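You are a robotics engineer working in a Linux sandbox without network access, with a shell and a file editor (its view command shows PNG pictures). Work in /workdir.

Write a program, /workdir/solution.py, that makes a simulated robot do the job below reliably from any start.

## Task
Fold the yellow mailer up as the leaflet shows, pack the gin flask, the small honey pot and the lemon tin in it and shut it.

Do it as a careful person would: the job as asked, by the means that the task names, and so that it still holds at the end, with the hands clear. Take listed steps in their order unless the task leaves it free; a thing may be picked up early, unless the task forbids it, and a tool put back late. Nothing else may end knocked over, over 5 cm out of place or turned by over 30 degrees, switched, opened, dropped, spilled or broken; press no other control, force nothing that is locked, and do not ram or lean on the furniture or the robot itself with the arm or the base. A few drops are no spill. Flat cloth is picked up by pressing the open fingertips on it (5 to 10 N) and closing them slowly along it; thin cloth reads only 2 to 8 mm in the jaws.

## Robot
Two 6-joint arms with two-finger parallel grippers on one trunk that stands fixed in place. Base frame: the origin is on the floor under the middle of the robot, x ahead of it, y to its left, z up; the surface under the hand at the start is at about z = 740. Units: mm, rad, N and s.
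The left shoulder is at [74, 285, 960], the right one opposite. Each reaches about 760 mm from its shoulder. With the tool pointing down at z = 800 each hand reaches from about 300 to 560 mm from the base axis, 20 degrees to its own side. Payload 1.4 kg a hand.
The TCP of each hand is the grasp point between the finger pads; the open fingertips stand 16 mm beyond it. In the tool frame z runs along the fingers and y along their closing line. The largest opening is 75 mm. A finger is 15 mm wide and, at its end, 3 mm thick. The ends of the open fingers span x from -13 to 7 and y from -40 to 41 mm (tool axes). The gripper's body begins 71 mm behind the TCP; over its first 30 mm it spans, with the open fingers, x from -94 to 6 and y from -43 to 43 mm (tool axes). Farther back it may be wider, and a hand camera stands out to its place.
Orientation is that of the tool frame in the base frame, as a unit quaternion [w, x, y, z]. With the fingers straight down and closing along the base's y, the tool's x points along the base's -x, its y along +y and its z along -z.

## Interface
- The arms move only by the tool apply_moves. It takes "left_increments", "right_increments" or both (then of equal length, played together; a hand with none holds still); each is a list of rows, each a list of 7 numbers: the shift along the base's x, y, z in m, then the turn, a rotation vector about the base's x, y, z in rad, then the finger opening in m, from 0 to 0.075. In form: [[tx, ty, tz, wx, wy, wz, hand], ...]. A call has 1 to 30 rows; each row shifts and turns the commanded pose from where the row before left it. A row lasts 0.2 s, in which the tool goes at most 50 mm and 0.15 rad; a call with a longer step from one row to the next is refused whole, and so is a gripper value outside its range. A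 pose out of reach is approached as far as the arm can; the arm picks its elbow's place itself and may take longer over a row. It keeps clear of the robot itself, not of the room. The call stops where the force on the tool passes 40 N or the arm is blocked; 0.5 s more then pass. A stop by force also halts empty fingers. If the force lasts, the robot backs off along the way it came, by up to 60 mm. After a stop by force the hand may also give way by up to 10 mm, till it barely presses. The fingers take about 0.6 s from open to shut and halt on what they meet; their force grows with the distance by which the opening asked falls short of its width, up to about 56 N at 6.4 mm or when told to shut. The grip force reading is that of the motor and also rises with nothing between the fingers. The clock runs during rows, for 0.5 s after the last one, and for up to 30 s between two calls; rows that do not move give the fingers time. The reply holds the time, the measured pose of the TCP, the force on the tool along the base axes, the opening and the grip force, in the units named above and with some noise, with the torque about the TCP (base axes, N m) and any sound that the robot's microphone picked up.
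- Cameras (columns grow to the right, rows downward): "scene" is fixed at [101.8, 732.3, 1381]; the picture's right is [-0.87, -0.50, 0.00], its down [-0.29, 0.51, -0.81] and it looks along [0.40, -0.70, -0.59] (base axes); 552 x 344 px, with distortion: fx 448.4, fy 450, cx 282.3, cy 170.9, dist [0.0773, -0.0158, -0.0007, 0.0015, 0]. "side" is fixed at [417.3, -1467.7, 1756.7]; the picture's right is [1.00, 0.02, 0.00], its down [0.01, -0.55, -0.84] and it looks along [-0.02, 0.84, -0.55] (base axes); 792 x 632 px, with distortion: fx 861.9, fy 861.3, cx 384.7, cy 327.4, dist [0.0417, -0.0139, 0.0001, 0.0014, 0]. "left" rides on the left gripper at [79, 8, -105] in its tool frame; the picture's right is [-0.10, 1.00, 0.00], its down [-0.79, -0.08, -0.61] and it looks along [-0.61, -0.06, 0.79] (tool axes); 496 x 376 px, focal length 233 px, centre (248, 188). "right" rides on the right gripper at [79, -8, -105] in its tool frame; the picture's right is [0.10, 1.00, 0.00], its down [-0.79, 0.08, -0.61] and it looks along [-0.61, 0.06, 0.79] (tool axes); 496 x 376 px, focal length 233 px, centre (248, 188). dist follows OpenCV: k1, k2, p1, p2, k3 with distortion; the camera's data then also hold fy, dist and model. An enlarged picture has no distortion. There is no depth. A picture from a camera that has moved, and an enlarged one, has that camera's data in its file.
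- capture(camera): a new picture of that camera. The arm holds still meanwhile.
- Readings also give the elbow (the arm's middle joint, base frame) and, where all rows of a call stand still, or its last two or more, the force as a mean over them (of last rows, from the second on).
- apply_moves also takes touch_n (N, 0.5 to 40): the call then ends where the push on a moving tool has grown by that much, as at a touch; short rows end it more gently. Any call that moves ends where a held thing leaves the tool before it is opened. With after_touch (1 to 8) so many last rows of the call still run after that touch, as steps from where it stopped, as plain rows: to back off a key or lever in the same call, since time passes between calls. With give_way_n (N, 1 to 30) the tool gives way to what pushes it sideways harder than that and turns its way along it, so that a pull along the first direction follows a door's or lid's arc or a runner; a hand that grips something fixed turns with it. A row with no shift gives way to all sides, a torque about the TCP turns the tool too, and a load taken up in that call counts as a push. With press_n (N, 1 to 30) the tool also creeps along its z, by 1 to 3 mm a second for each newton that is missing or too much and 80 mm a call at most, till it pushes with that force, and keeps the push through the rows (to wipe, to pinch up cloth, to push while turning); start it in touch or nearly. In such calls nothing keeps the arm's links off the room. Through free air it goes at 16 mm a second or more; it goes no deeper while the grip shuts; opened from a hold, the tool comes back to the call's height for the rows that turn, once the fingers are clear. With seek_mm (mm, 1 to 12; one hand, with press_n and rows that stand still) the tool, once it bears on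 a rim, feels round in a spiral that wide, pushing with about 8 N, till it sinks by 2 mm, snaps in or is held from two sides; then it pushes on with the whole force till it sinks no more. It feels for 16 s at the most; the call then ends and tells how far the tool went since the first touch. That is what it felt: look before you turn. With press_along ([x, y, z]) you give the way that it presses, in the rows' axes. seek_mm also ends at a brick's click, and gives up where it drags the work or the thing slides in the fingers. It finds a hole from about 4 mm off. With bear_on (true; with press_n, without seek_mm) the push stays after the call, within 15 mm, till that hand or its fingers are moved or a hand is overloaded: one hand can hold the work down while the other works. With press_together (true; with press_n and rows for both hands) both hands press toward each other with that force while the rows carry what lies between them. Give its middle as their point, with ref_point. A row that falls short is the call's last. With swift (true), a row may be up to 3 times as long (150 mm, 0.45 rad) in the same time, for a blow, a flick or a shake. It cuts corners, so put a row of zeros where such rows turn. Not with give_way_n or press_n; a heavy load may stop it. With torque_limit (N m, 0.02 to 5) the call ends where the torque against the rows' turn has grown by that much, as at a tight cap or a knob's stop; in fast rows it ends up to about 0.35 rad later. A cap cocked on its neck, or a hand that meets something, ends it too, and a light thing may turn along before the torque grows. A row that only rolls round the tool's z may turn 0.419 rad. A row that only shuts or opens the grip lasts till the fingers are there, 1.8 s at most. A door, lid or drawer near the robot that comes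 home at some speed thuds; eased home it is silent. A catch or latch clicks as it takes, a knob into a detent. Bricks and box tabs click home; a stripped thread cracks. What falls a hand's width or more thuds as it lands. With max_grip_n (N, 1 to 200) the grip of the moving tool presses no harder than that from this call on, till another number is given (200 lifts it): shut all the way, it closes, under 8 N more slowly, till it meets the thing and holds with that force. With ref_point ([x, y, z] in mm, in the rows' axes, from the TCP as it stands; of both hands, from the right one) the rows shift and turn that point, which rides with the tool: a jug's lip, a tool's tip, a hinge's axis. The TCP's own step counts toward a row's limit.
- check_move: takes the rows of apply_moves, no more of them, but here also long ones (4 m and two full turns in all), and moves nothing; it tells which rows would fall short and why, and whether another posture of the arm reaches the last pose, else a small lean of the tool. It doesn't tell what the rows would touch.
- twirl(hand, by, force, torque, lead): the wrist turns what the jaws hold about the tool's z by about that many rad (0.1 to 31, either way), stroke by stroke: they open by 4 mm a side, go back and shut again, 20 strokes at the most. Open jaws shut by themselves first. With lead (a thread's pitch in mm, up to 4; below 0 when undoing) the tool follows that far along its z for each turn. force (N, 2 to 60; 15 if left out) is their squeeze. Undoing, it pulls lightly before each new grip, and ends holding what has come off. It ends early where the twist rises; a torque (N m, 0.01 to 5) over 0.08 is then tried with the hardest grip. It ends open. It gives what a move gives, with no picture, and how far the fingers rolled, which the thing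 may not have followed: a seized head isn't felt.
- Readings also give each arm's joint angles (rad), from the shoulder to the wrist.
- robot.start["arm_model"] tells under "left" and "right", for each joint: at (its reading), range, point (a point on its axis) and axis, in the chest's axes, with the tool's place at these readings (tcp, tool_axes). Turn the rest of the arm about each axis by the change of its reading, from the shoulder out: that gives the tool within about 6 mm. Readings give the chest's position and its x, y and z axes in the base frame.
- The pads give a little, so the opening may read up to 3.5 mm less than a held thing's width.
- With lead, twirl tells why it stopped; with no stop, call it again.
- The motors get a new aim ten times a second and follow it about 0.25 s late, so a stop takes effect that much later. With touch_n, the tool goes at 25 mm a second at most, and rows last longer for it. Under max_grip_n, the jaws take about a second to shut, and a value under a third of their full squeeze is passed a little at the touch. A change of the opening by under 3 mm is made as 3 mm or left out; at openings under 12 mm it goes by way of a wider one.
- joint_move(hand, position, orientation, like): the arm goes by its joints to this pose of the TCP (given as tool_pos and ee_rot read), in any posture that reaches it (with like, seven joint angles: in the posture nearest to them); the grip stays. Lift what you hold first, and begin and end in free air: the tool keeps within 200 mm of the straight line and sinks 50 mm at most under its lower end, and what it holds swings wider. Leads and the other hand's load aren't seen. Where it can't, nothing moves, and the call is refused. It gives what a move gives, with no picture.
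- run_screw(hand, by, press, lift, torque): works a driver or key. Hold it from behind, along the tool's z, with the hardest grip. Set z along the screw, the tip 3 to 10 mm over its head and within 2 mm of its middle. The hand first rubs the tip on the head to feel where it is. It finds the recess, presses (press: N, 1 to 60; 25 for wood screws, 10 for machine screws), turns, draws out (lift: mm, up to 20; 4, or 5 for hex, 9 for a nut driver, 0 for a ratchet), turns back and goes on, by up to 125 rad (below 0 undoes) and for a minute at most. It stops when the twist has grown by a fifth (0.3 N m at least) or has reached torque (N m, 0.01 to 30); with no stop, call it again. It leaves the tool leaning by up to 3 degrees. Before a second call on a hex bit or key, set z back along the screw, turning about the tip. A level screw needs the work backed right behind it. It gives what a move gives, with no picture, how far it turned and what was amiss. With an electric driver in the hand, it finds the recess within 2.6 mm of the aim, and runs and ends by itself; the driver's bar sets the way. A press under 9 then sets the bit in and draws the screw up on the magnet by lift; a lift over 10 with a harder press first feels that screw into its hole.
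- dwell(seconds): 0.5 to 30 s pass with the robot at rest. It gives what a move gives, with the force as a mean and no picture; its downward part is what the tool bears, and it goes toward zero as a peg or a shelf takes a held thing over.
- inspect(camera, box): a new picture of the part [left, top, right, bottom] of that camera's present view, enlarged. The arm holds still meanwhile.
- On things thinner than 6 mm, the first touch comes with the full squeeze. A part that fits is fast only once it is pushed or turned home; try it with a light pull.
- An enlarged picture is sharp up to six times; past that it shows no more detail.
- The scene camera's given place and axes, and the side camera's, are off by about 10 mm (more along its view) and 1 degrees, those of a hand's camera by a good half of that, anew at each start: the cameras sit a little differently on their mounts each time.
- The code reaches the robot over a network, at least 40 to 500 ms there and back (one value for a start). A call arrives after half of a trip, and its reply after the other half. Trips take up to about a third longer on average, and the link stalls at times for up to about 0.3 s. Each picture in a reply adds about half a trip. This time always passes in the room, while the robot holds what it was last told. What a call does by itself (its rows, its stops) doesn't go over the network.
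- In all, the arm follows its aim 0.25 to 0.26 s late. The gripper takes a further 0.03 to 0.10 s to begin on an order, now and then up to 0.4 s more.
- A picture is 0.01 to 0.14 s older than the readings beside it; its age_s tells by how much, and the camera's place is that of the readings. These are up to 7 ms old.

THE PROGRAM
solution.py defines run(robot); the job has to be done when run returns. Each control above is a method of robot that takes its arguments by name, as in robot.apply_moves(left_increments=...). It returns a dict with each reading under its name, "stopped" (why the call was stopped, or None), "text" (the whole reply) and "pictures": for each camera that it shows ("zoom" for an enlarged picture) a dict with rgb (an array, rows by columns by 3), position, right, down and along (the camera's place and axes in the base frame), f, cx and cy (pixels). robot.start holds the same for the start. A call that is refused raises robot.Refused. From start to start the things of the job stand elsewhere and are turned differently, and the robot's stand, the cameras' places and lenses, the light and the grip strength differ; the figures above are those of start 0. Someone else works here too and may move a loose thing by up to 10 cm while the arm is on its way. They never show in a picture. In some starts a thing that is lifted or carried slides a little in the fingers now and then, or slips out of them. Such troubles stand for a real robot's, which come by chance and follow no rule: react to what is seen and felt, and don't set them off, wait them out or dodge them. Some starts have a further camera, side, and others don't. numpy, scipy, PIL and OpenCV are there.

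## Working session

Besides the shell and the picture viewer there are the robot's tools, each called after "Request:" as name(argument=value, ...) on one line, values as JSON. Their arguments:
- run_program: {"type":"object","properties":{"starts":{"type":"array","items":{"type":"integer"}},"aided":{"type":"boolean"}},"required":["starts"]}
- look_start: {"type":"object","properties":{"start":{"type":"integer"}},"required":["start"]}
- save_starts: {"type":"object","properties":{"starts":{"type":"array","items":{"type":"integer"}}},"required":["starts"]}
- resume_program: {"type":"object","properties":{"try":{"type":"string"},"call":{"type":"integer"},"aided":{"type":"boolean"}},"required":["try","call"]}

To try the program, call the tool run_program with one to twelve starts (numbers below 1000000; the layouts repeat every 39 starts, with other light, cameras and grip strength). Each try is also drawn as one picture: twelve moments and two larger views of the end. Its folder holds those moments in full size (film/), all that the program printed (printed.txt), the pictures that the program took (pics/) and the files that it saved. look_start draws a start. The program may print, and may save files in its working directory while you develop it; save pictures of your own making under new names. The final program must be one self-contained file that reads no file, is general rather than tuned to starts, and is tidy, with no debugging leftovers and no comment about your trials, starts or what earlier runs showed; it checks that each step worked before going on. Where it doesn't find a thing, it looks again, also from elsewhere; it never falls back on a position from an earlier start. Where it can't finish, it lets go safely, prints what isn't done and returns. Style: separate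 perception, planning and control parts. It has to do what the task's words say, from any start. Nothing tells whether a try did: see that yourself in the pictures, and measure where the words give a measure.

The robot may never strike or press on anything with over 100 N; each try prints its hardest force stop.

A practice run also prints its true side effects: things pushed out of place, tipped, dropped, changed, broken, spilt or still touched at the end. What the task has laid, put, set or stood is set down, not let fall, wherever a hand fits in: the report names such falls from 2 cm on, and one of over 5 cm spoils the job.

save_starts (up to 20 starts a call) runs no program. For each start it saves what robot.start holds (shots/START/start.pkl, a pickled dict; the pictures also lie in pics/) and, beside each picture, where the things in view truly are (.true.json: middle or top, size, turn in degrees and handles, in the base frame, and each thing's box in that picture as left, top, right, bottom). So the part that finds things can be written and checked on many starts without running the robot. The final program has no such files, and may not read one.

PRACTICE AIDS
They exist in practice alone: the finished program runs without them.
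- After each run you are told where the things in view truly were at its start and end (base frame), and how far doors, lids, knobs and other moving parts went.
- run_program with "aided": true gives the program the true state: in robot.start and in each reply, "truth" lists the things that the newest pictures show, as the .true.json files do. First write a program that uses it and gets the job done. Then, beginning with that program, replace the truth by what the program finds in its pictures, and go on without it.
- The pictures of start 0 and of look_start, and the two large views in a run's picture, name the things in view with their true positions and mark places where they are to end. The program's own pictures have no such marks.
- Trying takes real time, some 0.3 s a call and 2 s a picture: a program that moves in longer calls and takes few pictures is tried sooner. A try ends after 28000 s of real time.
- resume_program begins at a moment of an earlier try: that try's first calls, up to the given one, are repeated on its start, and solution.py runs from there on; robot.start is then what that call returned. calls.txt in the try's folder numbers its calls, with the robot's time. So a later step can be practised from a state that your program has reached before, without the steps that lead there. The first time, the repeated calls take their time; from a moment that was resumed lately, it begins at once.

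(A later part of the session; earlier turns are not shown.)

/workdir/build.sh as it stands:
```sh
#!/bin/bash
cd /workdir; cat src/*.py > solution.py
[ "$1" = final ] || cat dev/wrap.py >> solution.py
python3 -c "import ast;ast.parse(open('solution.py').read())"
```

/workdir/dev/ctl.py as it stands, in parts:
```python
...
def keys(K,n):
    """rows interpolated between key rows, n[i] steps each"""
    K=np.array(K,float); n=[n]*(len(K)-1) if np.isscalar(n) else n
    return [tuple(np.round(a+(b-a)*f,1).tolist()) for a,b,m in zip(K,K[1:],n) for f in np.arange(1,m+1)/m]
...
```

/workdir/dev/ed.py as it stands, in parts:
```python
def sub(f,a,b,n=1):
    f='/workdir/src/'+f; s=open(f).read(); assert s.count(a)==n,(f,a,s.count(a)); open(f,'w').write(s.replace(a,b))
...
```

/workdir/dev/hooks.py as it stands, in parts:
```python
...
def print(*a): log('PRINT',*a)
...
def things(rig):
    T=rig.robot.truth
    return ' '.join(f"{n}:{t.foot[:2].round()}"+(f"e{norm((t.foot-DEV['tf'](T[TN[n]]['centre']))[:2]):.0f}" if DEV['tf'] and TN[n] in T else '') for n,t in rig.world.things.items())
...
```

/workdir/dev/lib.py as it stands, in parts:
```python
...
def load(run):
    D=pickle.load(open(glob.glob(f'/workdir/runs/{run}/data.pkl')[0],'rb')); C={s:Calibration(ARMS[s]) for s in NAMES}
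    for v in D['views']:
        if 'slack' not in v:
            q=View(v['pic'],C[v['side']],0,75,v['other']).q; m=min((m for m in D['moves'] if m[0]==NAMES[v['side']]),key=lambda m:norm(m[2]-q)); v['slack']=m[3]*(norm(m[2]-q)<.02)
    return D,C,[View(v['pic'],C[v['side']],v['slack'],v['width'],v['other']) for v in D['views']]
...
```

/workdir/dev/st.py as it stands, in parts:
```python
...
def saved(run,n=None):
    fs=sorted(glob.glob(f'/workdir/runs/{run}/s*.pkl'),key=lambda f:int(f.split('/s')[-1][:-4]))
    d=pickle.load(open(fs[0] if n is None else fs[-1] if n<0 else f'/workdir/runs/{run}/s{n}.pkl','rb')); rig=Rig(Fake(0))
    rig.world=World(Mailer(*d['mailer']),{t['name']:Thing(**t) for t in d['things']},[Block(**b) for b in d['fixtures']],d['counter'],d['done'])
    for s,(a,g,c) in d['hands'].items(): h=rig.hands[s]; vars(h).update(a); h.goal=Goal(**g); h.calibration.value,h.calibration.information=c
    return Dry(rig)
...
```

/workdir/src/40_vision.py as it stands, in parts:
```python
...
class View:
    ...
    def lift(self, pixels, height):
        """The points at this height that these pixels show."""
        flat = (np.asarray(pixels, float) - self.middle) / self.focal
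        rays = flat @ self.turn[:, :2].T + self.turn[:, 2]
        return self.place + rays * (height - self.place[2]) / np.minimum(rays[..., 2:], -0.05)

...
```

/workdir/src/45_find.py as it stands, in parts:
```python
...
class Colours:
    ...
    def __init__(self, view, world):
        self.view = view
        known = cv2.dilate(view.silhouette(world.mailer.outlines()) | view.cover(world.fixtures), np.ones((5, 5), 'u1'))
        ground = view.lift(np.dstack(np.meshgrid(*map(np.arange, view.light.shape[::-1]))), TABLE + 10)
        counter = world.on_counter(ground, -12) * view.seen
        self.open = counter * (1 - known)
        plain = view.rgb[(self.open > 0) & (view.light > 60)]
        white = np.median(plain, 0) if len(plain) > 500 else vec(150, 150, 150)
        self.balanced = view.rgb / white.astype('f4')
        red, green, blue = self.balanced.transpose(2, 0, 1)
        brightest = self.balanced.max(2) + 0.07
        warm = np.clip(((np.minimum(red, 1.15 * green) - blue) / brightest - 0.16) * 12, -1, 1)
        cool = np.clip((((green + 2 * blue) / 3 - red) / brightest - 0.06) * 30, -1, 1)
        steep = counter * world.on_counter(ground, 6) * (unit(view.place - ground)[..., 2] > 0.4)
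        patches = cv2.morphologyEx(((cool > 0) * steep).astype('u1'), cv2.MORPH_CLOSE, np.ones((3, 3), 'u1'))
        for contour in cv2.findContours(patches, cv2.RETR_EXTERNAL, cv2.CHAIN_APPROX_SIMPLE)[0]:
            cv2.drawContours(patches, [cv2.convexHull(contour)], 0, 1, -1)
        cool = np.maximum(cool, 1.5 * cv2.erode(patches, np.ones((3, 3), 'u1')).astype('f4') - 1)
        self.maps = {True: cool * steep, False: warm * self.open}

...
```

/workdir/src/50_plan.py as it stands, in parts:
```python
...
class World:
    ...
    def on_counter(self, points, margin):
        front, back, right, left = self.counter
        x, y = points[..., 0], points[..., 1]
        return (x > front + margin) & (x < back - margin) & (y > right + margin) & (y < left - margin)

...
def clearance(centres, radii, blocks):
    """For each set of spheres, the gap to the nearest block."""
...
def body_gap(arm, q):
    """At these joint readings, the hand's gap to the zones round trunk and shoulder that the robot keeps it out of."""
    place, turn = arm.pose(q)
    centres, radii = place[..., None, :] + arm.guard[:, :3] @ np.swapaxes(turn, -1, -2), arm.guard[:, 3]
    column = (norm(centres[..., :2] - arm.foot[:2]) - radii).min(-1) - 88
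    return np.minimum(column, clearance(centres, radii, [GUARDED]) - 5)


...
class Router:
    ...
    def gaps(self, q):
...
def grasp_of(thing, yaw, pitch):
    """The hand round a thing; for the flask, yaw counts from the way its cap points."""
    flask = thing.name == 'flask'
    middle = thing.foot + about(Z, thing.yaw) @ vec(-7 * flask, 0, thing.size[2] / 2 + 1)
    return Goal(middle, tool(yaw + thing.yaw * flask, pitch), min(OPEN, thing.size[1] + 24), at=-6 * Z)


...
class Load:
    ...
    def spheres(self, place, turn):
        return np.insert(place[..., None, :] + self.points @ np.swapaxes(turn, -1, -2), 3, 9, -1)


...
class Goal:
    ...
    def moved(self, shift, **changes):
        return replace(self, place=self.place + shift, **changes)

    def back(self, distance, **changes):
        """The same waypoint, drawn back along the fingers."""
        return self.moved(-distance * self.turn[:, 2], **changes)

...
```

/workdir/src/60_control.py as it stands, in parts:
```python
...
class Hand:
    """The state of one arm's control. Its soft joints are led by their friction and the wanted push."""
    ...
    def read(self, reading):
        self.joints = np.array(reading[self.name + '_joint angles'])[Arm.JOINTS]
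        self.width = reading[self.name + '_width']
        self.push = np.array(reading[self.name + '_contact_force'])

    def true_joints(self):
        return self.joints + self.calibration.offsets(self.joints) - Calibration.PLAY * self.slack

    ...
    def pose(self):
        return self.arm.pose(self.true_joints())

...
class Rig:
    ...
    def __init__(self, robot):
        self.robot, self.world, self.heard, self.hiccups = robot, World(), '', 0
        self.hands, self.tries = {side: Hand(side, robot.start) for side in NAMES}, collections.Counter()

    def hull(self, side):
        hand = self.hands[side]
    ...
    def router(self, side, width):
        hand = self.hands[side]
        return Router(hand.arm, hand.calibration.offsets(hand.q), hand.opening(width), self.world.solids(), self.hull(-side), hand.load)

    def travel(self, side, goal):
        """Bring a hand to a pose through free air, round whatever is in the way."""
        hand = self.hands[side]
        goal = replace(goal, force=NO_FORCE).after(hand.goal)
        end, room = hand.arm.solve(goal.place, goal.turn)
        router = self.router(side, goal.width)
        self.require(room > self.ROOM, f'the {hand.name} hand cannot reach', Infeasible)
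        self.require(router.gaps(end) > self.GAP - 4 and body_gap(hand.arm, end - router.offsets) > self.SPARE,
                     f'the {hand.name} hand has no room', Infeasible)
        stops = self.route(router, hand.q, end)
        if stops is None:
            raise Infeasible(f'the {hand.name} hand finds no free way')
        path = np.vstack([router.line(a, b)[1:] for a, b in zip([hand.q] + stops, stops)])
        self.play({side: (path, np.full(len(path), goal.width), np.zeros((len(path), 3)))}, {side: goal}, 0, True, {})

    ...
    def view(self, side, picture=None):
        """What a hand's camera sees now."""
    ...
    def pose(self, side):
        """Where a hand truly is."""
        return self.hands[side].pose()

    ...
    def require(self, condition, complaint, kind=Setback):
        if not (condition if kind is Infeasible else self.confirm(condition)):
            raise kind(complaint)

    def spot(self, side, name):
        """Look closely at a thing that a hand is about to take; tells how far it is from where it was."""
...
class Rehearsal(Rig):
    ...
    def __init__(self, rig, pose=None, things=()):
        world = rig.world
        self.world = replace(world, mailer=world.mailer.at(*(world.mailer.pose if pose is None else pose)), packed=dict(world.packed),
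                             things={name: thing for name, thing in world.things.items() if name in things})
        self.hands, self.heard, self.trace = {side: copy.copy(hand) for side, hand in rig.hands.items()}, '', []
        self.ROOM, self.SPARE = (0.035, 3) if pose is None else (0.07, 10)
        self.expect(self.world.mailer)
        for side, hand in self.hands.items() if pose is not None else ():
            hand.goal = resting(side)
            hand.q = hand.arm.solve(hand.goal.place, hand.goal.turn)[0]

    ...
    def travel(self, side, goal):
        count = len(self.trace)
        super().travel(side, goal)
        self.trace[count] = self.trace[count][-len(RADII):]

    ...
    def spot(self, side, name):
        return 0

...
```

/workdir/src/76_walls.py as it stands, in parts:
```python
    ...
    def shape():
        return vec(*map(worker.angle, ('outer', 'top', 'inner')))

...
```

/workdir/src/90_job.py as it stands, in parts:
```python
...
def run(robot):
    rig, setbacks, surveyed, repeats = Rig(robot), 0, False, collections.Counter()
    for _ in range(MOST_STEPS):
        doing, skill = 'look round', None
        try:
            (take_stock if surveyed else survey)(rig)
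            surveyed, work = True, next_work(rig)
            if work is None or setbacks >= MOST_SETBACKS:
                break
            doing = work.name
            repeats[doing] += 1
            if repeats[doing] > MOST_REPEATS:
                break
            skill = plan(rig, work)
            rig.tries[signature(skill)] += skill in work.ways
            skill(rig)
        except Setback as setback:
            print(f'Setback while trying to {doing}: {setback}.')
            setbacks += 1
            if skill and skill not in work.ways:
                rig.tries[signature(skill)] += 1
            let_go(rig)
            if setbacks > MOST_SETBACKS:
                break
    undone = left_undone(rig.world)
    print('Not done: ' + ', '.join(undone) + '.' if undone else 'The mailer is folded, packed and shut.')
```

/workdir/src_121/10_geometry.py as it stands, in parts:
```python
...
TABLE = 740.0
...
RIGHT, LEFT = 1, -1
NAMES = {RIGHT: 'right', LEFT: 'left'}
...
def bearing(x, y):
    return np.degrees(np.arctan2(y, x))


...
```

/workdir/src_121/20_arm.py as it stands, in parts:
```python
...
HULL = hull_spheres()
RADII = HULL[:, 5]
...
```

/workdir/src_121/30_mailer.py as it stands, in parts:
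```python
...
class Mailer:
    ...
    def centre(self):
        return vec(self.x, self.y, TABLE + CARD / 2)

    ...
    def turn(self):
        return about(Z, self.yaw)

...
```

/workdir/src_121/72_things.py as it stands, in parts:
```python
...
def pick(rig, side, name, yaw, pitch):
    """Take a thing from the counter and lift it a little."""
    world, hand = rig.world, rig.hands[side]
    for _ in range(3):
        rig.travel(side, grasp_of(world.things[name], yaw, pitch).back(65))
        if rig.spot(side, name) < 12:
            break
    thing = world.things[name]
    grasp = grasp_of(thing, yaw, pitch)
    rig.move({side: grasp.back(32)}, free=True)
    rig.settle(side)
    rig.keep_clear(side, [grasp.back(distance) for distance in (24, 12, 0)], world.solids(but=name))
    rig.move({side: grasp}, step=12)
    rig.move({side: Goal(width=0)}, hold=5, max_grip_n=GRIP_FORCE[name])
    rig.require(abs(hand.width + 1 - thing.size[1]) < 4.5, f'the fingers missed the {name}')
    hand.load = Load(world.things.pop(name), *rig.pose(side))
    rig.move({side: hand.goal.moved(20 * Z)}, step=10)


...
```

```bash
cd /workdir && cat dev/st.py | head -60; grep -n "PRINT\|DO \|STOCK" runs/131_start61/log.txt | cut -c1-200 | head -40
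```

```text
exec(open('/workdir/dev/sim.py').read().split("if __name__")[0])
def saved(run,n=None):
    fs=sorted(glob.glob(f'/workdir/runs/{run}/s*.pkl'),key=lambda f:int(f.split('/s')[-1][:-4]))
    d=pickle.load(open(fs[0] if n is None else fs[-1] if n<0 else f'/workdir/runs/{run}/s{n}.pkl','rb')); rig=Rig(Fake(0))
    rig.world=World(Mailer(*d['mailer']),{t['name']:Thing(**t) for t in d['things']},[Block(**b) for b in d['fixtures']],d['counter'],d['done'])
    for s,(a,g,c) in d['hands'].items(): h=rig.hands[s]; vars(h).update(a); h.goal=Goal(**g); h.calibration.value,h.calibration.information=c
    return Dry(rig)
def why(r,sk,pose=None,things=()):
    try: sk(Rehearsal(r,pose,things)); return 'ok'
    except Infeasible as e: return str(e)[-24:]+' '+'<'.join(f.name[:10] for f in traceback.extract_tb(e.__traceback__)[1:4])
def finish(r,name,verbose=False):
    out=[]; t0=time.time()
    for i in range(60):
        try:
            for s in NAMES: step_back(r,s)
            w=next_work(r)
            if not w: break
            sk=plan(r,w); out.append(describe(sk)); sk(r)
        except Setback as e: out.append('FAIL '+w.name+': '+str(e)+' '+'<'.join(f.name[:10] for f in traceback.extract_tb(e.__traceback__)[1:4])); break
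    print(name,'cpu %.0f'%(time.time()-t0),'n',len(out),'sl',sum('slide' in o for o in out),'pk',sum('park' in o for o in out),r.world.mailer.pose.round(),out[-1] if out and ('FAIL' in out[-1] or 's=1 s=35 t=14' not in out[-1]) else '',flush=True)
    if verbose: print('\n'.join('   '+o for o in out))
if __name__=='__main__' and len(sys.argv)>2:
    for run in sys.argv[2:]:
        run,*n=run.split(':'); finish(saved(run,*map(int,n)),run,sys.argv[1]=='v')
2:49 DO crease_ear s=1 e=1 f=1 w=-1 p=0 0.1s
3: 68 v23 STOCK q0.97 [401.  93. -62.] err[ 1.1 -0.7 -0.1]  | feR=97 
4:68 DO park s=1 n=pot g=[15. 40.] t=[ 380. -375.] y=15.0 0.3s
5:PRINT Setback while trying to crease the ears and flaps: the right hand cannot reach.
7: 85 v27 STOCK q0.98 [401.  93. -62.] err[ 0.8 -1.  -0.1]  | feR=97 
8:85 DO park s=1 n=tin g=[15. 10.] t=[ 380. -375.] y=15.0 0.4s
9: 102 v30 STOCK q0.98 [401.  93. -62.] err[ 0.8 -0.9 -0.1]  | feR=97 
10:102 DO park s=1 n=pot g=[15. 50.] t=[ 480. -375.] y=15.0 0.2s
11:PRINT Setback while trying to crease the ears and flaps: the pot is not where it was.
13: 123 v37 STOCK q0.98 [401.  93. -62.] err[ 0.8 -0.8 -0. ]  | feR=97 
14:123 DO park s=1 n=pot g=[15. 50.] t=[ 480. -375.] y=15.0 0.2s
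15:PRINT Setback while trying to crease the ears and flaps: the pot is not where it was.
17: 143 v44 STOCK q0.98 [401.  94. -62.] err[ 0.6 -0.7 -0. ]  | feR=97 
18:143 DO park s=1 n=pot g=[15. 50.] t=[ 480. -375.] y=15.0 0.3s
19:PRINT Setback while trying to crease the ears and flaps: the pot is not where it was.
21: 163 v51 STOCK q0.98 [401.  94. -62.] err[ 0.6 -0.8 -0. ]  | feR=97 
```

```bash
cd /workdir && grep -n "PRINT\|DO \|STOCK" runs/131_start64/log.txt | cut -c1-220 | head -24; ls runs/131_start64 | head -30; grep -n "def leaflet_block" -A10 src/30_mailer.py; cat src/20_arm.py | sed -n 60,112p
```

```text
2:44 DO crease_ear s=1 e=1 f=1 w=1 p=0 0.1s
3: 63 v23 STOCK q0.97 [ 335. -173.  -89.] err[-1.  -0.5 -0. ]  | beR=96 
4:63 DO slide_by_ear s=1 e=1 f=1 w=1 p=10 p=[ 370. -100.  -90.] 0.2s
5: 79 v27 STOCK q0.96 [ 370. -101.  -90.] err[ 0.2 -0.   0.3]  | beR=90 
6:79 DO crease_ear s=1 e=1 f=1 w=-1 p=0 0.1s
7: 97 v31 STOCK q0.96 [ 370. -101.  -90.] err[-0.6 -0.1  0.3]  | feR=96 beR=90 
8:97 DO crease_ear s=-1 e=-1 f=1 w=-1 p=0 0.1s
9: 114 v35 STOCK q0.96 [ 370. -101.  -89.] err[-0.3  0.   0.3]  | feR=96 beR=90 feL=96 
10:114 DO crease_ear s=-1 e=-1 f=1 w=1 p=15 0.1s
12:PRINT Setback while trying to crease the ears and flaps: stopped in row 1 (left hand): the force on the tool passed its limit at 40 N.
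14: 130 v39 STOCK q0.97 [ 370. -101.  -89.] err[ 0.6 -0.6 -0.2]  | feR=96 beR=90 feL=96 
15:130 DO crease_ear s=-1 e=-1 f=1 w=1 p=15 0.1s
16:PRINT Setback while trying to crease the ears and flaps: a move would meet a fixture with its left hand.
18: 149 v43 STOCK q0.97 [ 370. -101.  -90.] err[ 0.5 -0.8  0.3]  | feR=96 beR=90 feL=96 
19:149 DO crease_flap s=1 p=0 0.1s
20: 164 v47 STOCK q0.97 [ 370. -101.  -89.] err[ 0.7 -0.7  0.3]  | feR=96 beR=90 tR=18 iR=5 feL=96 
21:164 DO crease_flap s=-1 p=0 0.1s
22: 181 v51 STOCK q0.97 [ 370. -101.  -89.] err[ 0.5 -0.5 -0.2]  | feR=96 beR=90 tR=18 iR=5 feL=96 tL=12 
23:181 DO crease_ear s=-1 e=-1 f=1 w=1 p=15 0.1s
24:PRINT Setback while trying to crease the ears and flaps: a move would meet a fixture with its left hand.
26: 198 v55 STOCK q0.98 [ 370. -101.  -90.] err[ 0.4 -0.9  0.2]  | feR=96 beR=90 tR=18 iR=5 feL=96 tL=12 
27:198 DO crease_ear s=-1 e=-1 f=1 w=1 p=15 0.1s
28:PRINT Setback while trying to crease the ears and flaps: a move would meet a fixture with its left hand.
30: 215 v59 STOCK q0.98 [ 370. -101.  -90.] err[ 0.3 -0.9  0.2]  | feR=96 beR=90 tR=18 iR=5 feL=96 tL=12 
calls.txt
data.pkl
film
film.png
log.txt
pics
printed.txt
s114.pkl
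s130.pkl
s149.pkl
s164.pkl
s181.pkl
s198.pkl
s215.pkl
s44.pkl
s63.pkl
s79.pkl
s97.pkl
solution.py
159:def leaflet_block(x, y, yaw, width=420):
160-    """The leaning leaflet and its prop, by the corner on the counter at the robot's right."""
161-    turn = about(Z, yaw) @ about(Y, 36)
162-    half = vec(70, width / 2, 165)
163-    return Block('leaflet', vec(x, y, TABLE) + turn @ half, half, turn)
164-
        shoulder = self.foot + 20 * out
        elbow = shoulder + link(self.UPPER, q[..., 1])
        knuckle = elbow + link(self.FORE, q[..., 1] + q[..., 2] - self.BEND)
        wrist = knuckle + link(self.WRIST, q[..., 1:4].sum(-1))
        head = plane @ spin(Y, q[..., 1:4].sum(-1))
        hand = head @ spin(X, self.side * q[..., 4])
        turn = hand @ spin(Y, q[..., 5]) @ self.flange
        points = np.stack([shoulder - 20 * out, shoulder, elbow, knuckle, wrist, wrist], -2)
        directions = np.stack([self.side * plane[..., 2], across, across, across,
                               self.side * head[..., 0], hand[..., 1]], -2)
        return wrist + turn @ self.HAND, turn, points, directions

    def pose(self, q):
        return self.chain(q)[:2]

    def solve(self, place, turn):
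        """Joint angles for these poses, and how far (rad) the worst joint is inside its range."""
        wrist = place - turn @ self.HAND - self.foot
        heading = np.arctan2(wrist[..., 1], wrist[..., 0])
        m = spin(Z, -heading) @ turn @ self.flange.T
        pitch = np.arctan2(self.side * m[..., 0, 1], self.side * m[..., 2, 1])
        roll = np.arctan2(self.side * m[..., 1, 0], -self.side * m[..., 1, 2])
        out = norm(wrist[..., :2]) - 20 - self.WRIST * np.sin(pitch)
        up = wrist[..., 2] - self.WRIST * np.cos(pitch)
        stretch = (out ** 2 + up ** 2 - self.UPPER ** 2 - self.FORE ** 2) / (2 * self.UPPER * self.FORE)
        bend = np.arccos(np.clip(stretch, -1, 1))
        lean = np.arctan2(out, up) - np.arctan2(self.FORE * np.sin(bend), self.UPPER + self.FORE * np.cos(bend))
        nod = (pitch - lean - bend - self.BEND + np.pi) % (2 * np.pi) - np.pi
        q = np.stack([self.side * heading, lean, bend + self.BEND, nod,
                      np.arccos(np.clip(m[..., 1, 1], -1, 1)), roll], -1)
        room = np.minimum(q - self.LOW, self.HIGH - q).min(-1)
        return q, np.minimum(np.minimum(room, 3 * (0.99 - stretch)), np.sin(q[..., 4]) - 0.15)

    def levers(self, q, point=None):
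        """How each joint moves a point of the hand (by default the fingertips), in mm per rad."""
        place, _, points, directions = self.chain(q)
        return np.cross(directions, (place if point is None else point)[..., None, :] - points)

    def spheres(self, q, width):
        """Centres of the hull spheres."""
        place, turn, points, directions = self.chain(q)
        across = directions[..., 3, :]
        links = [(place, turn)]
        for along in (-self.side * directions[..., 4, :], unit(points[..., 3, :] - points[..., 2, :])):
            links.append((points[..., 3, :], np.stack([along, across, np.cross(along, across)], -1)))
        local = HULL[:, 2:5] + np.asarray(width, float)[..., None, None] / 2 * HULL[:, 1:2] * Y
        link = HULL[:, 0].astype(int)
        origins, turns = np.stack([a for a, _ in links], -2), np.stack([b for _, b in links], -3)
        return origins[..., link, :] + (turns[..., link, :, :] @ local[..., None])[..., 0]


ARMS = {side: Arm(side) for side in NAMES}
```

```bash
cd /workdir && sed -n 1,58p src/20_arm.py; sed -n 11,13p runs/131_start64/log.txt | cut -c1-400; sed -n 126,131p runs/131_start64/calls.txt | cut -c1-200; cat dev/show.py | head -30
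```

```text
# ======================================================================================
# Models: the robot
# ======================================================================================

TIP = 16.0
OPEN = 75.0
TRUNK = Block('trunk', vec(0, 0, 638), vec(150, 420, 200))


def hull_spheres():
    """Spheres round a hand and forearm: link, finger, x, y, z, radius, and pairs in y."""
    single = [(0, 0, -44, 0, -116, 30), (0, 0, -44, 0, -151, 31), (0, 0, -44, 0, -186, 32),
              (0, 0, 87, 0, -132, 18), (0, 0, 45, 0, -132, 8), (0, 0, 10, 0, -132, 8),
              (0, 0, -85, 0, -111, 14), (1, 0, 70, 0, -76, 34), (1, 0, 35, 0, -72, 30),
              (1, 0, 65, 0, -45, 32), (1, 0, -4, 0, -3, 47), (2, 0, -45, 0, 20, 45),
              (2, 0, -100, 0, 35, 42), (2, 0, -160, 0, 40, 42)]
    paired = [(0, 1, 0, 1, -5, 5), (0, 1, -3, 2, -15, 7), (0, 1, -8, 3, -26, 11), (0, 1, -12, 5, -51, 15),
              (0, 1, -45, 8, -61, 13), (0, 1, -85, 6, -71, 12), (0, 1, -5, 10, -74, 12),
              (0, 0, -5, 28, -88, 15), (0, 0, -84, 30, -88, 15), (0, 0, -44, 28, -88, 15),
              (1, 0, 9, 8, 0, 42)]
    paired = np.array(paired, float)
    return np.vstack([single, paired, paired * [1, -1, 1, -1, 1, 1]])


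HULL = hull_spheres()
RADII = HULL[:, 5]
FINGER = HULL[:, 1] != 0
GUARD = np.array([(x, s * y, z, 20.) for s in (1, -1) for x, y, z in
                  ((-1, 37, -13), (-1, 47, -50), (0, 54, -75), (-79, 55, -75), (-60, 43, -53))])
GUARDED = Block('guarded', vec(0, 0, 653), vec(156, 420, 200))


class Arm:
    """Closed-form kinematics of one arm. Poses are those of the point between the fingertips."""
    JOINTS = [0, 1, 3, 4, 5, 6]
    LOW = vec(-2.583, -1.536, 0.035, -1.536, 0.035, -2.059)
    HIGH = vec(3.019, 2.059, 3.054, 1.536, 3.107, 2.059)
    UPPER, FORE, BEND, WRIST = 264.0, np.hypot(60, 245), np.arctan2(60, 245), 74.0
    HAND = vec(44, 0, 166.35 + TIP)

    def __init__(self, side):
        self.side = side
        self.name = NAMES[side]
        self.foot = vec(60, -300 * side, 960)
        self.flange = about(X, -90 * side)
        mount = axes(vec(-0.6092, 0.0596 * side, 0.7907), vec(0.0973 * side, 0.9953, 0))
        self.camera = vec(79.3, -7.8 * side, -104 - TIP), mount
        self.guard = np.vstack([GUARD, (85, -8 * side, -139, 25)])

    def chain(self, q):
        """Fingertip place and axes, and a point on and the direction of each joint's axis."""
        q = np.asarray(q, float)
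        plane = spin(Z, self.side * q[..., 0])
        out, across = plane[..., 0], plane[..., 1]

        def link(length, angle):
            return length * (out * np.sin(angle)[..., None] + Z * np.cos(angle)[..., None])
120 STOP in row 1 (left hand): the force on the tool passed its limit at 40  [] scoop:2006<crease_ear:2025
PRINT Setback while trying to crease the ears and flaps: stopped in row 1 (left hand): the force on the tool passed its limit at 40 N.
   at ['crease_ear:2025', 'scoop:2006', 'move:1782', 'move:1501'] feR=96 beR=90 feL=96
126 344.6 s apply_moves
127 349.8 s apply_moves
128 355.5 s apply_moves
129 355.6 s capture
130 355.9 s capture
131 362.1 s apply_moves
# show.py run k i j ... : views with the true (t) or believed (m) outline or none (n)
exec(open('/workdir/dev/lib.py').read())
V=views_of(sys.argv[1]); k=float(sys.argv[2][1:]); I=list(map(int,sys.argv[3:]))
sheet([draw(V[i],{'t':V[i].T,'m':V[i].M,'n':None}[sys.argv[2][0]],k) for i in I],min(len(I),int(1500//(496*k))))
```

```bash
cd /workdir && cat > /tmp/a.py <<'E'
exec(open('/workdir/dev/st.py').read().split("if __name__")[0] if 0 else open('/workdir/dev/st.py').read().replace("__name__=='__main__' and","0 and"))
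r=saved('131_start64',114)
for b in r.world.fixtures: print(b.name,b.centre.round() if hasattr(b,'centre') else vars(b))
d=pickle.load(open('/workdir/runs/131_start64/data.pkl','rb'))
print(d.keys()); 
import json
print([k for k in d['moves'][0]] if isinstance(d['moves'][0],dict) else d['moves'][0])
E
OMP_NUM_THREADS=1 python3 /tmp/a.py 2>&1 | cut -c1-600; cat dev/wrap.py | head -90
```

```text
wall [795.   0. 740.]
leaflet [593. 270. 832.]
dict_keys(['views', 'moves', 'fits', 'cmd', 'world'])
("clock: 336.4\nleft_tool_pos: [449.1, 30.7, 776.6]\nleft_ee_rot: [0.132, 0.023, 0.986, -0.097]\nleft_contact_force: [0.3, -1.4, -1.1]\nleft_wrist_torque: [-0.01, 0.0, -0.01]\nleft_width: 35.9\nleft_gripper_force: 0.0\nleft_joint angles: [0.548, 0.819, 0.0, 1.51, 0.485, 1.534, 0.506]\nleft_elbow: [242.1, 189.0, 1139.9]\nright_tool_pos: [372.1, -152.7, 757.3]\nright_ee_rot: [-0.203, 0.677, -0.671, -0.225]\nright_contact_force: [0.9, -0.8, 1.5]\nright_wrist_torque: [0.12, -0.12, -0.01]\nright_width: 69.4\nright_gripper_force: 0.0\nright_joint angles: [0.269, 0.545, 0.0, 2.143, 0.304, 0.97, -1.26


# ---- development wrapper (not part of the final program) ----
import pickle, time, traceback, os, sys
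np.set_printoptions(precision=1, suppress=True, linewidth=220)
exec(open('/workdir/dev/hooks.py').read())
```

```bash
cd /workdir && cat > /tmp/a.py <<'E'
exec(open('/workdir/dev/st.py').read().replace("__name__=='__main__' and","0 and"))
r=saved('131_start64',114)
b=r.world.fixtures[1]; print(b.centre.round(), b.turn.round(2))
h=r.hands[LEFT]; h.joints=np.array([0.548,0.819,1.51,0.485,1.534,0.506]); q=h.true_joints()
sp=h.arm.spheres(q,36)
g=np.array([clearance(sp[k:k+1],RADII[k:k+1],[b]) for k in range(len(sp))]).ravel()
for k in g.argsort()[:5]: print(HULL[k],sp[k].round(),g[k].round(1))
print(h.arm.pose(q)[0])
d=pickle.load(open('/workdir/runs/131_start64/data.pkl','rb'))
print(d['moves'][0][0][600:1500]); print(d['moves'][0][1:] if len(d['moves'][0])>1 else '')
E
OMP_NUM_THREADS=1 python3 /tmp/a.py 2>&1 | cut -c1-900 | head -40; grep -rl -i leaflet shots/25/pics/*.true.json shots/25/*.json 2>/dev/null | head -3
```

```text
[593. 270. 832.] [[ 0.8 -0.   0.6]
 [ 0.   1.   0. ]
 [-0.6  0.   0.8]]
[  0.   1. -85.   6. -71.  12.] [520.  63. 849.] -12.0
[  0.   0. -84.  30. -88.  15.] [515.  72. 863.] -2.6
[  0.   1. -45.   8. -61.  13.] [484.  63. 828.] 3.3
[  0.   1.  -8.   3. -26.  11.] [458.  50. 786.] 4.8
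[  0.   1.  -3.   2. -15.   7.] [456.  47. 774.] 7.6
[456.   24.5 763.4]
211.0, -258.0, 1186.0]
left joints allow a turn about the tool's z of: [2.618, -1.571]
chest position: [-0.0, 0.1, 960.1]
chest axes: [[1.0, 0.0, 0.0], [0.0, 1.0, 0.0], [0.0, 0.0, 1.0]]
stops so far: 1, the hardest at 40 N
stopped in row 1 (left hand): the force on the tool passed its limit at 40 N (the readings are from after the stop); the commanded pose is now the measured one
([0.548, 0.819, 0.0, 1.51, 0.485, 1.534, 0.506], [0.269, 0.545, 0.0, 2.143, 0.304, 0.97, -1.264], 35.9, 69.4)
```

```bash
cd /workdir && sed -n 1,165p src/50_plan.py
```

```text
# ======================================================================================
# Planning: what stands where, and free ways between
# ======================================================================================

@dataclass
class World:
    """All that is known about the counter."""
    mailer: Mailer = None
    things: dict = field(default_factory=dict)
    fixtures: list = field(default_factory=list)
    counter: tuple = (150., 900., -700., 700.)
    packed: dict = field(default_factory=dict)
    slipped: dict = field(default_factory=dict)

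    def unpacked(self):
        return [name for name in SIZES if name not in self.packed]

    def on_counter(self, points, margin):
        front, back, right, left = self.counter
        x, y = points[..., 0], points[..., 1]
        return (x > front + margin) & (x < back - margin) & (y > right + margin) & (y < left - margin)

    def solids(self, mailer=True, but=None):
        blocks = self.fixtures + [thing.block() for name, thing in self.things.items() if name != but]
        return blocks + (self.mailer.blocks() if mailer and self.mailer else [])


def clearance(centres, radii, blocks):
    """For each set of spheres, the gap to the nearest block."""
    if not blocks:
        return np.full(centres.shape[:-2], 1e3)
    turns = np.array([block.turn for block in blocks], 'f4')
    origins = np.array([block.centre @ block.turn for block in blocks], 'f4').ravel()
    halves = np.array([block.half for block in blocks], 'f4').ravel()
    local = centres.reshape(-1, 3).astype('f4') @ np.hstack(turns) - origins
    outside = np.maximum(np.abs(local) - halves, 0).reshape(*centres.shape[:-1], -1, 3)
    return (np.sqrt(np.einsum('...i,...i', outside, outside).min(-1)) - radii).min(-1)


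def arm_gap(a, b):
    """The gap between the hulls of the two arms, less what the robot keeps free round the wrists."""
    radii = RADII + 11 * (HULL[:, 0] > 0)
    squares = (a * a).sum(-1)[..., :, None] + (b * b).sum(-1)[..., None, :] - 2 * a @ np.swapaxes(b, -1, -2)
    return (np.sqrt(np.maximum(squares, 0)) - radii[:, None] - radii).min((-1, -2))


def body_gap(arm, q):
    """At these joint readings, the hand's gap to the zones round trunk and shoulder that the robot keeps it out of."""
    place, turn = arm.pose(q)
    centres, radii = place[..., None, :] + arm.guard[:, :3] @ np.swapaxes(turn, -1, -2), arm.guard[:, 3]
    column = (norm(centres[..., :2] - arm.foot[:2]) - radii).min(-1) - 88
    return np.minimum(column, clearance(centres, radii, [GUARDED]) - 5)


def counter_gap(centres):
    """How far all of a hand but its fingers is above the counter."""
    return (centres[..., ~FINGER, 2] - RADII[~FINGER]).min(-1) - TABLE - 2


class Router:
    """Finds a way for one arm, straight in its joints or over a few stops, that touches nothing."""
    MARGIN = 14
    LEVERS = vec(420, 450, 350, 230, 190, 90)
    LOW, HIGH = Arm.LOW + vec(0.05, 0.05, 0.45, 0.05, 0.25, 0.05), Arm.HIGH - vec(0.05, 0.05, 0.05, 0.05, 0.25, 0.05)

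    def __init__(self, arm, offsets, width, blocks, other, load=None):
        self.arm, self.offsets, self.width, self.blocks, self.other, self.load = arm, offsets, width, blocks, other, load
        self.ends = self.tight = None

    def gaps(self, q):
        centres = self.arm.spheres(q, self.width)
        gap = np.minimum(clearance(centres, RADII, self.blocks), (centres[..., 2] - RADII).min(-1) - TABLE)
        if self.load:
            carried = self.load.spheres(*self.arm.pose(q))
            gap = np.minimum(gap, clearance(carried[..., :3], carried[..., 3], self.blocks))
            gap = np.minimum(gap, (carried[..., 2] - carried[..., 3]).min(-1) - TABLE)
        return np.minimum(gap, np.minimum(body_gap(self.arm, q - self.offsets), arm_gap(centres, self.other) - 8) + 6)

    def line(self, a, b):
        count = int(np.abs(b - a) @ self.LEVERS / 26) + 1
        return a + (b - a) * np.linspace(0, 1, count + 1)[:, None]

    def reach(self, a, b):
        """How far the arm gets on the line from a to b; the margin is waived near the ends of the route."""
        q = self.line(a, b)
        away = norm(self.arm.pose(q)[0][:, None] - self.ends)
        free = self.gaps(q) >= np.minimum(self.MARGIN, (self.tight - 2 + 0.2 * away).min(1))
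        return b if free.all() else q[max(free.argmin() - 1, 0)]

    def route(self, start, end):
        """The stops, as joint angles, on a way from start to end; or None."""
        ends = np.array([start, end])
        (self.ends, turns), self.tight = self.arm.pose(ends), self.gaps(ends)
        if self.reach(start, end) is end:
            return [end]
        trees = [[start]], [[end]]
        for tree, place, turn in zip(trees, self.ends, turns):
            shifts = [h * Z - d * turn[:, 2] for d, h in ((0, 50), (0, 130), (60, 0), (60, 70), (120, 0))]
            stops, room = self.arm.solve(place + np.array(shifts), np.array([turn] * len(shifts)))
            tree += [tree[0] + [self.reach(tree[0][0], stop)] for stop in stops[room > 0.02]]
        pairs = sorted(itertools.product(*trees), key=lambda pair: self.length(pair[0] + pair[1][::-1]))
        stops = next((a + b[::-1] for a, b in pairs[:20] if self.reach(a[-1], b[-1]) is b[-1]), None) or self.search(trees)
        return stops and self.shorten(stops)[1:]

    def length(self, stops):
        return norm(np.diff(stops, axis=0) * self.LEVERS).sum()

    def search(self, trees):
        """Grow branches from both ends until they meet."""
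        def nearest(tree, q):
            return tree[int(norm((vec(*(branch[-1] for branch in tree)) - q) * self.LEVERS).argmin())]

        random = np.random.default_rng(0)
        for k in range(900):
            tree, other = trees[k % 2], trees[1 - k % 2]
            aim = np.clip(tree[random.integers(len(tree))][-1] + 0.3 * random.normal(size=6), self.LOW, self.HIGH)
            branch = nearest(tree, aim)
            tree.append(branch + [self.reach(branch[-1], aim)])
            meeting = nearest(other, tree[-1][-1])
            if self.reach(tree[-1][-1], meeting[-1]) is meeting[-1]:
                return (tree[-1] + meeting[::-1])[::1 - 2 * (k % 2)]
        return None

    def shorten(self, stops):
        """Pull each stop toward its neighbours as far as the way stays free, or leave it out."""
        for _ in range(3):
            kept = stops[:1]
            for stop, after in zip(stops[1:-1], stops[2:]):
                if self.reach(kept[-1], after) is not after:
                    pulled = (stop + share * ((kept[-1] + after) / 2 - stop) for share in (0.5, 0.2))
                    kept.append(next((q for q in pulled if self.reach(kept[-1], q) is q and self.reach(q, after) is after), stop))
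            stops = kept + stops[-1:]
        return stops


def viewpoints(arm, target, turns, distances):
    """Hand poses whose camera sees the target in the free upper part of its picture."""
    turns = np.array([turn for turn in turns for _ in distances])
    reach = np.tile(distances, len(turns) // len(distances))[:, None]
    places = target - reach * (turns @ unit(vec(-0.4, 0, 1))) - turns @ arm.camera[0]
    return places, turns

def attitudes(side, yaw, pitch):
    """Hand orientations to look from, those nearest to the given one first."""
    triples = itertools.product((0, 30, -30, 50, 70, 90, -60), (10, 25, 40, -10), (0, 25, -25))
    triples = sorted(triples, key=lambda t: abs(t[0] - yaw) + 1.5 * abs(t[1] - pitch) + 1.5 * abs(t[2]))
    return [tool(side * yaw, pitch, side * roll) for yaw, pitch, roll in triples]


# ======================================================================================
# Planning: where to lay the mailer and the things
# ======================================================================================

def pose_gap(a, b):
    """How far apart two poses of the mailer are, roughly in mm at its rim."""
    return norm(a[..., :2] - b[..., :2]) + 3 * np.abs(wrap(a[..., 2] - b[..., 2]))


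def pose_line(a, b):
    """Poses that lead from a to b."""
    change = np.r_[b[:2] - a[:2], wrap(b[2] - a[2])]
    return a + change * np.linspace(0, 1, int(pose_gap(a, b) / 22) + 2)[1:, None]
```

```bash
cd /workdir && cat > /tmp/e.py <<'E'
exec(open('/workdir/dev/ed.py').read())
sub('60_control.py',"""        self.require(router.gaps(end) > self.GAP - 4 and body_gap(hand.arm, end - router.offsets) > self.SPARE,
                     f'the {hand.name} hand has no room', Infeasible)""","""        apart = clearance(hand.spheres(end, goal.width), RADII, self.world.fixtures) - 4
        self.require(router.gaps(end) > self.GAP - 4 and min(apart, body_gap(hand.arm, end - router.offsets)) > self.SPARE,
                     f'the {hand.name} hand has no room', Infeasible)""")
sub('60_control.py',"""        self.hands, self.tries = {side: Hand(side, robot.start) for side in NAMES}, collections.Counter()
""","""        self.hands, self.tries = {side: Hand(side, robot.start) for side in NAMES}, collections.Counter()
        self.caution = 0
""")
sub('60_control.py',"""        self.ROOM, self.SPARE = (0.035, 3) if pose is None else (0.07, 10)
""","""        self.ROOM, self.SPARE = ((0.035, 3), (0.05, 6), (0.06, 9))[rig.caution % 3] if pose is None else (0.07, 10)
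""")
sub('90_job.py',"""            skill(rig)
        except Setback as setback:
            print(f'Setback while trying to {doing}: {setback}.')
            setbacks += 1
""","""            skill(rig)
            rig.caution = 0
        except Setback as setback:
            print(f'Setback while trying to {doing}: {setback}.')
            setbacks += 1
            rig.caution += isinstance(setback, Infeasible)
""")
sub('45_find.py',"""        ground = view.lift(np.dstack(np.meshgrid(*map(np.arange, view.light.shape[::-1]))), TABLE + 10)
        counter = world.on_counter(ground, -12) * view.seen
""","""        pixels = np.dstack(np.meshgrid(*map(np.arange, view.light.shape[::-1])))
        ground = view.lift(pixels, TABLE + 10)
        counter = (world.on_counter(ground, -12) | world.on_counter(view.lift(pixels, TABLE + 34), 0)) * view.seen
""")
sub('72_things.py',"""        rig.travel(side, grasp_of(world.things[name], yaw, pitch).back(65))
        if rig.spot(side, name) < 12:
            break
    thing = world.things[name]
    grasp = grasp_of(thing, yaw, pitch)
""","""        rig.travel(side, grasp_of(world.things[name], yaw, pitch).back(65).moved(2.5 * max(0, pitch - 22) * Z))
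        if rig.spot(side, name) < 12:
            break
    thing = world.things[name]
    grasp = grasp_of(thing, yaw, pitch)
    if pitch > 22:
        rig.travel(side, grasp.back(65))
""")
E
python3 /tmp/e.py; grep -n "class Dry" -A14 dev/sim.py; cat dev/th2.py | head -40; grep -n "def lift" -A8 src/40_vision.py
```

```text
4:class Dry(Rehearsal):
5-    def __init__(s,rig): s.world,s.hands,s.heard,s.trace=rig.world,rig.hands,'',[]; s.rows=0; s.tries=rig.tries
6-    route=Rig.route
7-    def travel(s,*a): Rig.travel(s,*a)
8-    def play(s,plans,*a): Rehearsal.play(s,plans,*a); s.rows+=len(list(plans.values())[0][0])+a[1]+3
9-def describe(k): return k.func.__name__+' '+' '.join(f'{a[0]}={np.round(b[-1]) if a=="poses" else np.round([b.x,b.y]) if a=="target" else b}' for a,b in k.keywords.items())
10-def layout(k):
11-    W=pickle.load(open('/workdir/dev/worlds.pkl','rb'))[k]; T=truths(k); m=T['yellow mailer']
12-    w=World(Mailer(*m['centre'][:2],m['yaw']),{n:Thing(n,*T[t]['centre'][:2],T[t]['yaw']+90) for n,t in TN.items()},counter=W[0])
13-    w.fixtures=[Block('wall',vec(w.counter[1]+100,0,TABLE),vec(100,1000,600)),leaflet_block(*W[1])]; return w
14-def dry(k,verbose=True):
15-    r=Rig(Fake(k)); r.world=layout(k); r=Dry(r); out=[]; t0=time.time()
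16-    for s in NAMES: r.hands[s].goal=resting(s); r.hands[s].q=ARMS[s].solve(resting(s).place,resting(s).turn)[0]
17-    for i in range(60):
18-        for s in NAMES: step_back(r,s)
import sys
exec(open('/workdir/dev/th.py').read().split("if __name__")[0])
S=collections.Counter(); E=collections.defaultdict(list); bad=[]
for run,i,kind,v,w,true in cases():
    if kind=='take': pass
    C=Colours(v,w); found=find_things(list(true),[v],w)
    for n,t in true.items():
        d=v.depth(t.foot); px=v.project(np.vstack(coloured_parts(t))); vis=d>60 and sample(C.open,px).mean()>0.9
        rng='near' if d<300 else 'mid' if d<550 else 'far'
        f=found.get(n); e=f and norm((f.foot-t.foot)[:2])
        r='none' if not f else 'ok' if e<25 else 'swap' if any(norm((f.foot-o.foot)[:2])<25 for o in true.values()) else 'wrong'
        S[n,rng if vis else 'hid',r]+=1
        if r=='ok' and vis and rng=='near': E[n].append(e)
        if r=='ok' and vis and n=='flask' and abs(wrap(f.yaw-t.yaw))>20: S[n,rng,'flip']+=1
        if vis and C.misses(t): S[n,rng,'MISS']+=1; bad.append((run,i,n,'MISS',int(d)))
        if r in('wrong','swap') or vis and rng!='far' and r=='none': bad.append((run,i,n,r,int(d) if vis else 0))
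for n in SIZES:
    print(n,*[f"{g}:"+','.join(f'{r}{S[n,g,r]}' for r in('ok','none','swap','wrong','flip','MISS') if S[n,g,r]) for g in('near','mid','far','hid')],np.percentile(E[n],[50,90,100]).round(1))
if len(sys.argv)>1: print([b for b in bad if b[3] in sys.argv[1:] or b[2] in sys.argv[1:]][:40])
120:    def lift(self, pixels, height):
121-        """The points at this height that these pixels show."""
122-        flat = (np.asarray(pixels, float) - self.middle) / self.focal
123-        rays = flat @ self.turn[:, :2].T + self.turn[:, 2]
124-        return self.place + rays * (height - self.place[2]) / np.minimum(rays[..., 2:], -0.05)
125-
126-    def silhouette(self, polygons, zoom=1):
127-        """The pixels that these polygons cover."""
128-        mask = np.zeros(np.multiply(self.light.shape, zoom), 'u1')
```

```bash
cd /workdir && sed -i "s/s.rows=0; s.tries=rig.tries/s.rows=0; s.tries=rig.tries; s.caution=0/" dev/sim.py && ./build.sh && nproc && (OMP_NUM_THREADS=1 timeout 500 python3 dev/th2.py wrong 2>&1 | cut -c1-400 &
OMP_NUM_THREADS=1 timeout 500 python3 dev/st.py q 131_start64 131_start64:114 131_start61:85 2>&1 | cut -c1-300; wait)
```

```text
2
131_start64 cpu 4 n 12 sl 3 pk 0 [ 390. -125.  -80.] FAIL lock the second side: no way was found to lock the second side plan<plan_work<require
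131_start64 cpu 3 n 8 sl 2 pk 0 [ 390. -125.  -80.] FAIL lock the second side: no way was found to lock the second side plan<plan_work<require
131_start61 cpu 6 n 23 sl 4 pk 2 [402.   0. -90.] 
flask near:ok29 mid:ok28 far:ok11,none19 hid:ok35,none227,wrong11 [3.6 5.4 7.6]
pot near:ok30,none1 mid:ok35 far:ok36,none30,wrong1 hid:ok24,none264,wrong1 [2.9 5.5 6.5]
tin near:ok41 mid:ok44 far:ok23,none34 hid:ok30,none279 [3.8 5.2 7.4]
[('19', 127, 'flask', 'wrong', 0), ('2', 85, 'flask', 'wrong', 0), ('26', 42, 'pot', 'wrong', 634), ('4', 79, 'flask', 'wrong', 0), ('44', 39, 'pot', 'wrong', 0), ('45', 81, 'flask', 'wrong', 0), ('46', 148, 'flask', 'wrong', 0), ('49', 97, 'flask', 'wrong', 0), ('52', 133, 'flask', 'wrong', 0), ('53', 125, 'flask', 'wrong', 0), ('57', 81, 'flask', 'wrong', 0), ('57', 104, 'flask', 'wrong', 0), ('
```

```bash
cd /workdir && cat > /tmp/a.py <<'E'
exec(open('/workdir/dev/st.py').read().replace("__name__=='__main__' and","0 and"))
W=pickle.load(open('/workdir/dev/worlds.pkl','rb')); print(sorted(W))
L={}
for d in sorted(glob.glob('/workdir/runs/1[23]*_start*')):
    run=d.split('/')[-1]; k=int(run.split('start')[1])%39
    if int(run[:3]) in (120,124,129,131) or k not in L:
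        try: r=saved(run)
        except Exception as e: continue
        if len(r.world.things)==3 and not r.world.mailer.locked: L[k]=run,r
for k in sorted(L):
    run,r=L[k]; b=r.world.fixtures[-1]; c=b.centre-b.turn@b.half
    print(k,run,'leaf',c[:2].round(),round(bearing(*b.turn[:2,1])-90),'counter',np.round(r.world.counter[:2]),'m',r.world.mailer.pose.round())
E
OMP_NUM_THREADS=1 python3 /tmp/a.py 2>&1 | cut -c1-200
```

```text
[3, 7, 12, 20, 23, 33, 35, 38]
0 131_start39 leaf [530.  85.] -2 counter [203. 746.] m [402. -64. -99.]
1 124_start1 leaf [513. 243.] -5 counter [251. 796.] m [373.  -4. -71.]
2 124_start2 leaf [527. 135.] 1 counter [194. 739.] m [290. -14. -82.]
3 120_start3 leaf [423. 126.] -13 counter [194. 739.] m [310. -51. -85.]
4 124_start4 leaf [559. 129.] -3 counter [248. 793.] m [ 460. -145.  -77.]
5 129_start44 leaf [500. 123.] -3 counter [188. 733.] m [ 387. -101.  -72.]
6 129_start45 leaf [464. 183.] 2 counter [150. 692.] m [ 263.  -51. -104.]
7 129_start46 leaf [582. 127.] -3 counter [245. 788.] m [515. -82. 146.]
8 124_start8 leaf [564. 207.] 2 counter [242. 787.] m [413. -50. -99.]
9 124_start9 leaf [531. 275.] -2 counter [191. 736.] m [ 406.   92. -109.]
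10 129_start49 leaf [547. 232.] 2 counter [224. 769.] m [ 337.   53. -114.]
11 129_start50 leaf [523. 106.] 0 counter [242. 787.] m [ 364.   -1. -115.]
13 129_start52 leaf [539. 170.] -6 counter [284. 829.] m [443. -25. -73.]
14 129_start53 leaf [527. 225.] -2 counter [188. 728.] m [295. -27. -76.]
15 129_start54 leaf [483. 216.] -1 counter [150. 686.] m [ 333.   60. -116.]
16 129_start55 leaf [519. 134.] -2 counter [239. 784.] m [409. -78. -64.]
17 129_start56 leaf [540. 199.] -5 counter [188. 733.] m [292.  -1. -90.]
18 129_start57 leaf [595.  89.] -4 counter [290. 835.] m [437. -96. -84.]
19 124_start19 leaf [546. 239.] -2 counter [227. 772.] m [422.  40. 146.]
20 129_start59 leaf [523.  85.] -1 counter [191. 736.] m [ 298.  -66. -106.]
21 131_start60 leaf [526.  75.] -3 counter [194. 734.] m [ 363. -105.  -78.]
22 131_start61 leaf [527. 296.] 0 counter [197. 742.] m [402.  94. -62.]
23 124_start23 leaf [497.  63.] -6 counter [191. 731.] m [ 381. -170.    8.]
24 131_start63 leaf [463.  69.] -7 counter [191. 731.] m [ 305. -160.  -77.]
25 131_start64 leaf [441.  59.] 0 counter [155. 695.] m [ 335. -173.  -90.]
26 124_start26 leaf [653. 181.] -2 counter [344. 889.] m [443.  -9. -89.]
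27 131_start66 leaf [473.  85.] -10 counter [203. 746.] m [ 366. -107.  -88.]
28 131_start67 leaf [524. 206.] 7 counter [197. 742.] m [474.  15. -79.]
29 131_start68 leaf [489. 178.] -6 counter [191. 736.] m [393. -18. -76.]
30 131_start69 leaf [589. 172.] -1 counter [287. 832.] m [432. -50. -66.]
31 131_start70 leaf [652. 195.] -3 counter [332. 877.] m [ 457.   58. -118.]
32 131_start71 leaf [526. 198.] -3 counter [230. 775.] m [433.  62. 135.]
33 131_start72 leaf [484. 127.] -2 counter [150. 683.] m [458. -95. 146.]
37 120_start37 leaf [524. 123.] -2 counter [191. 731.] m [393. -67. -94.]
```

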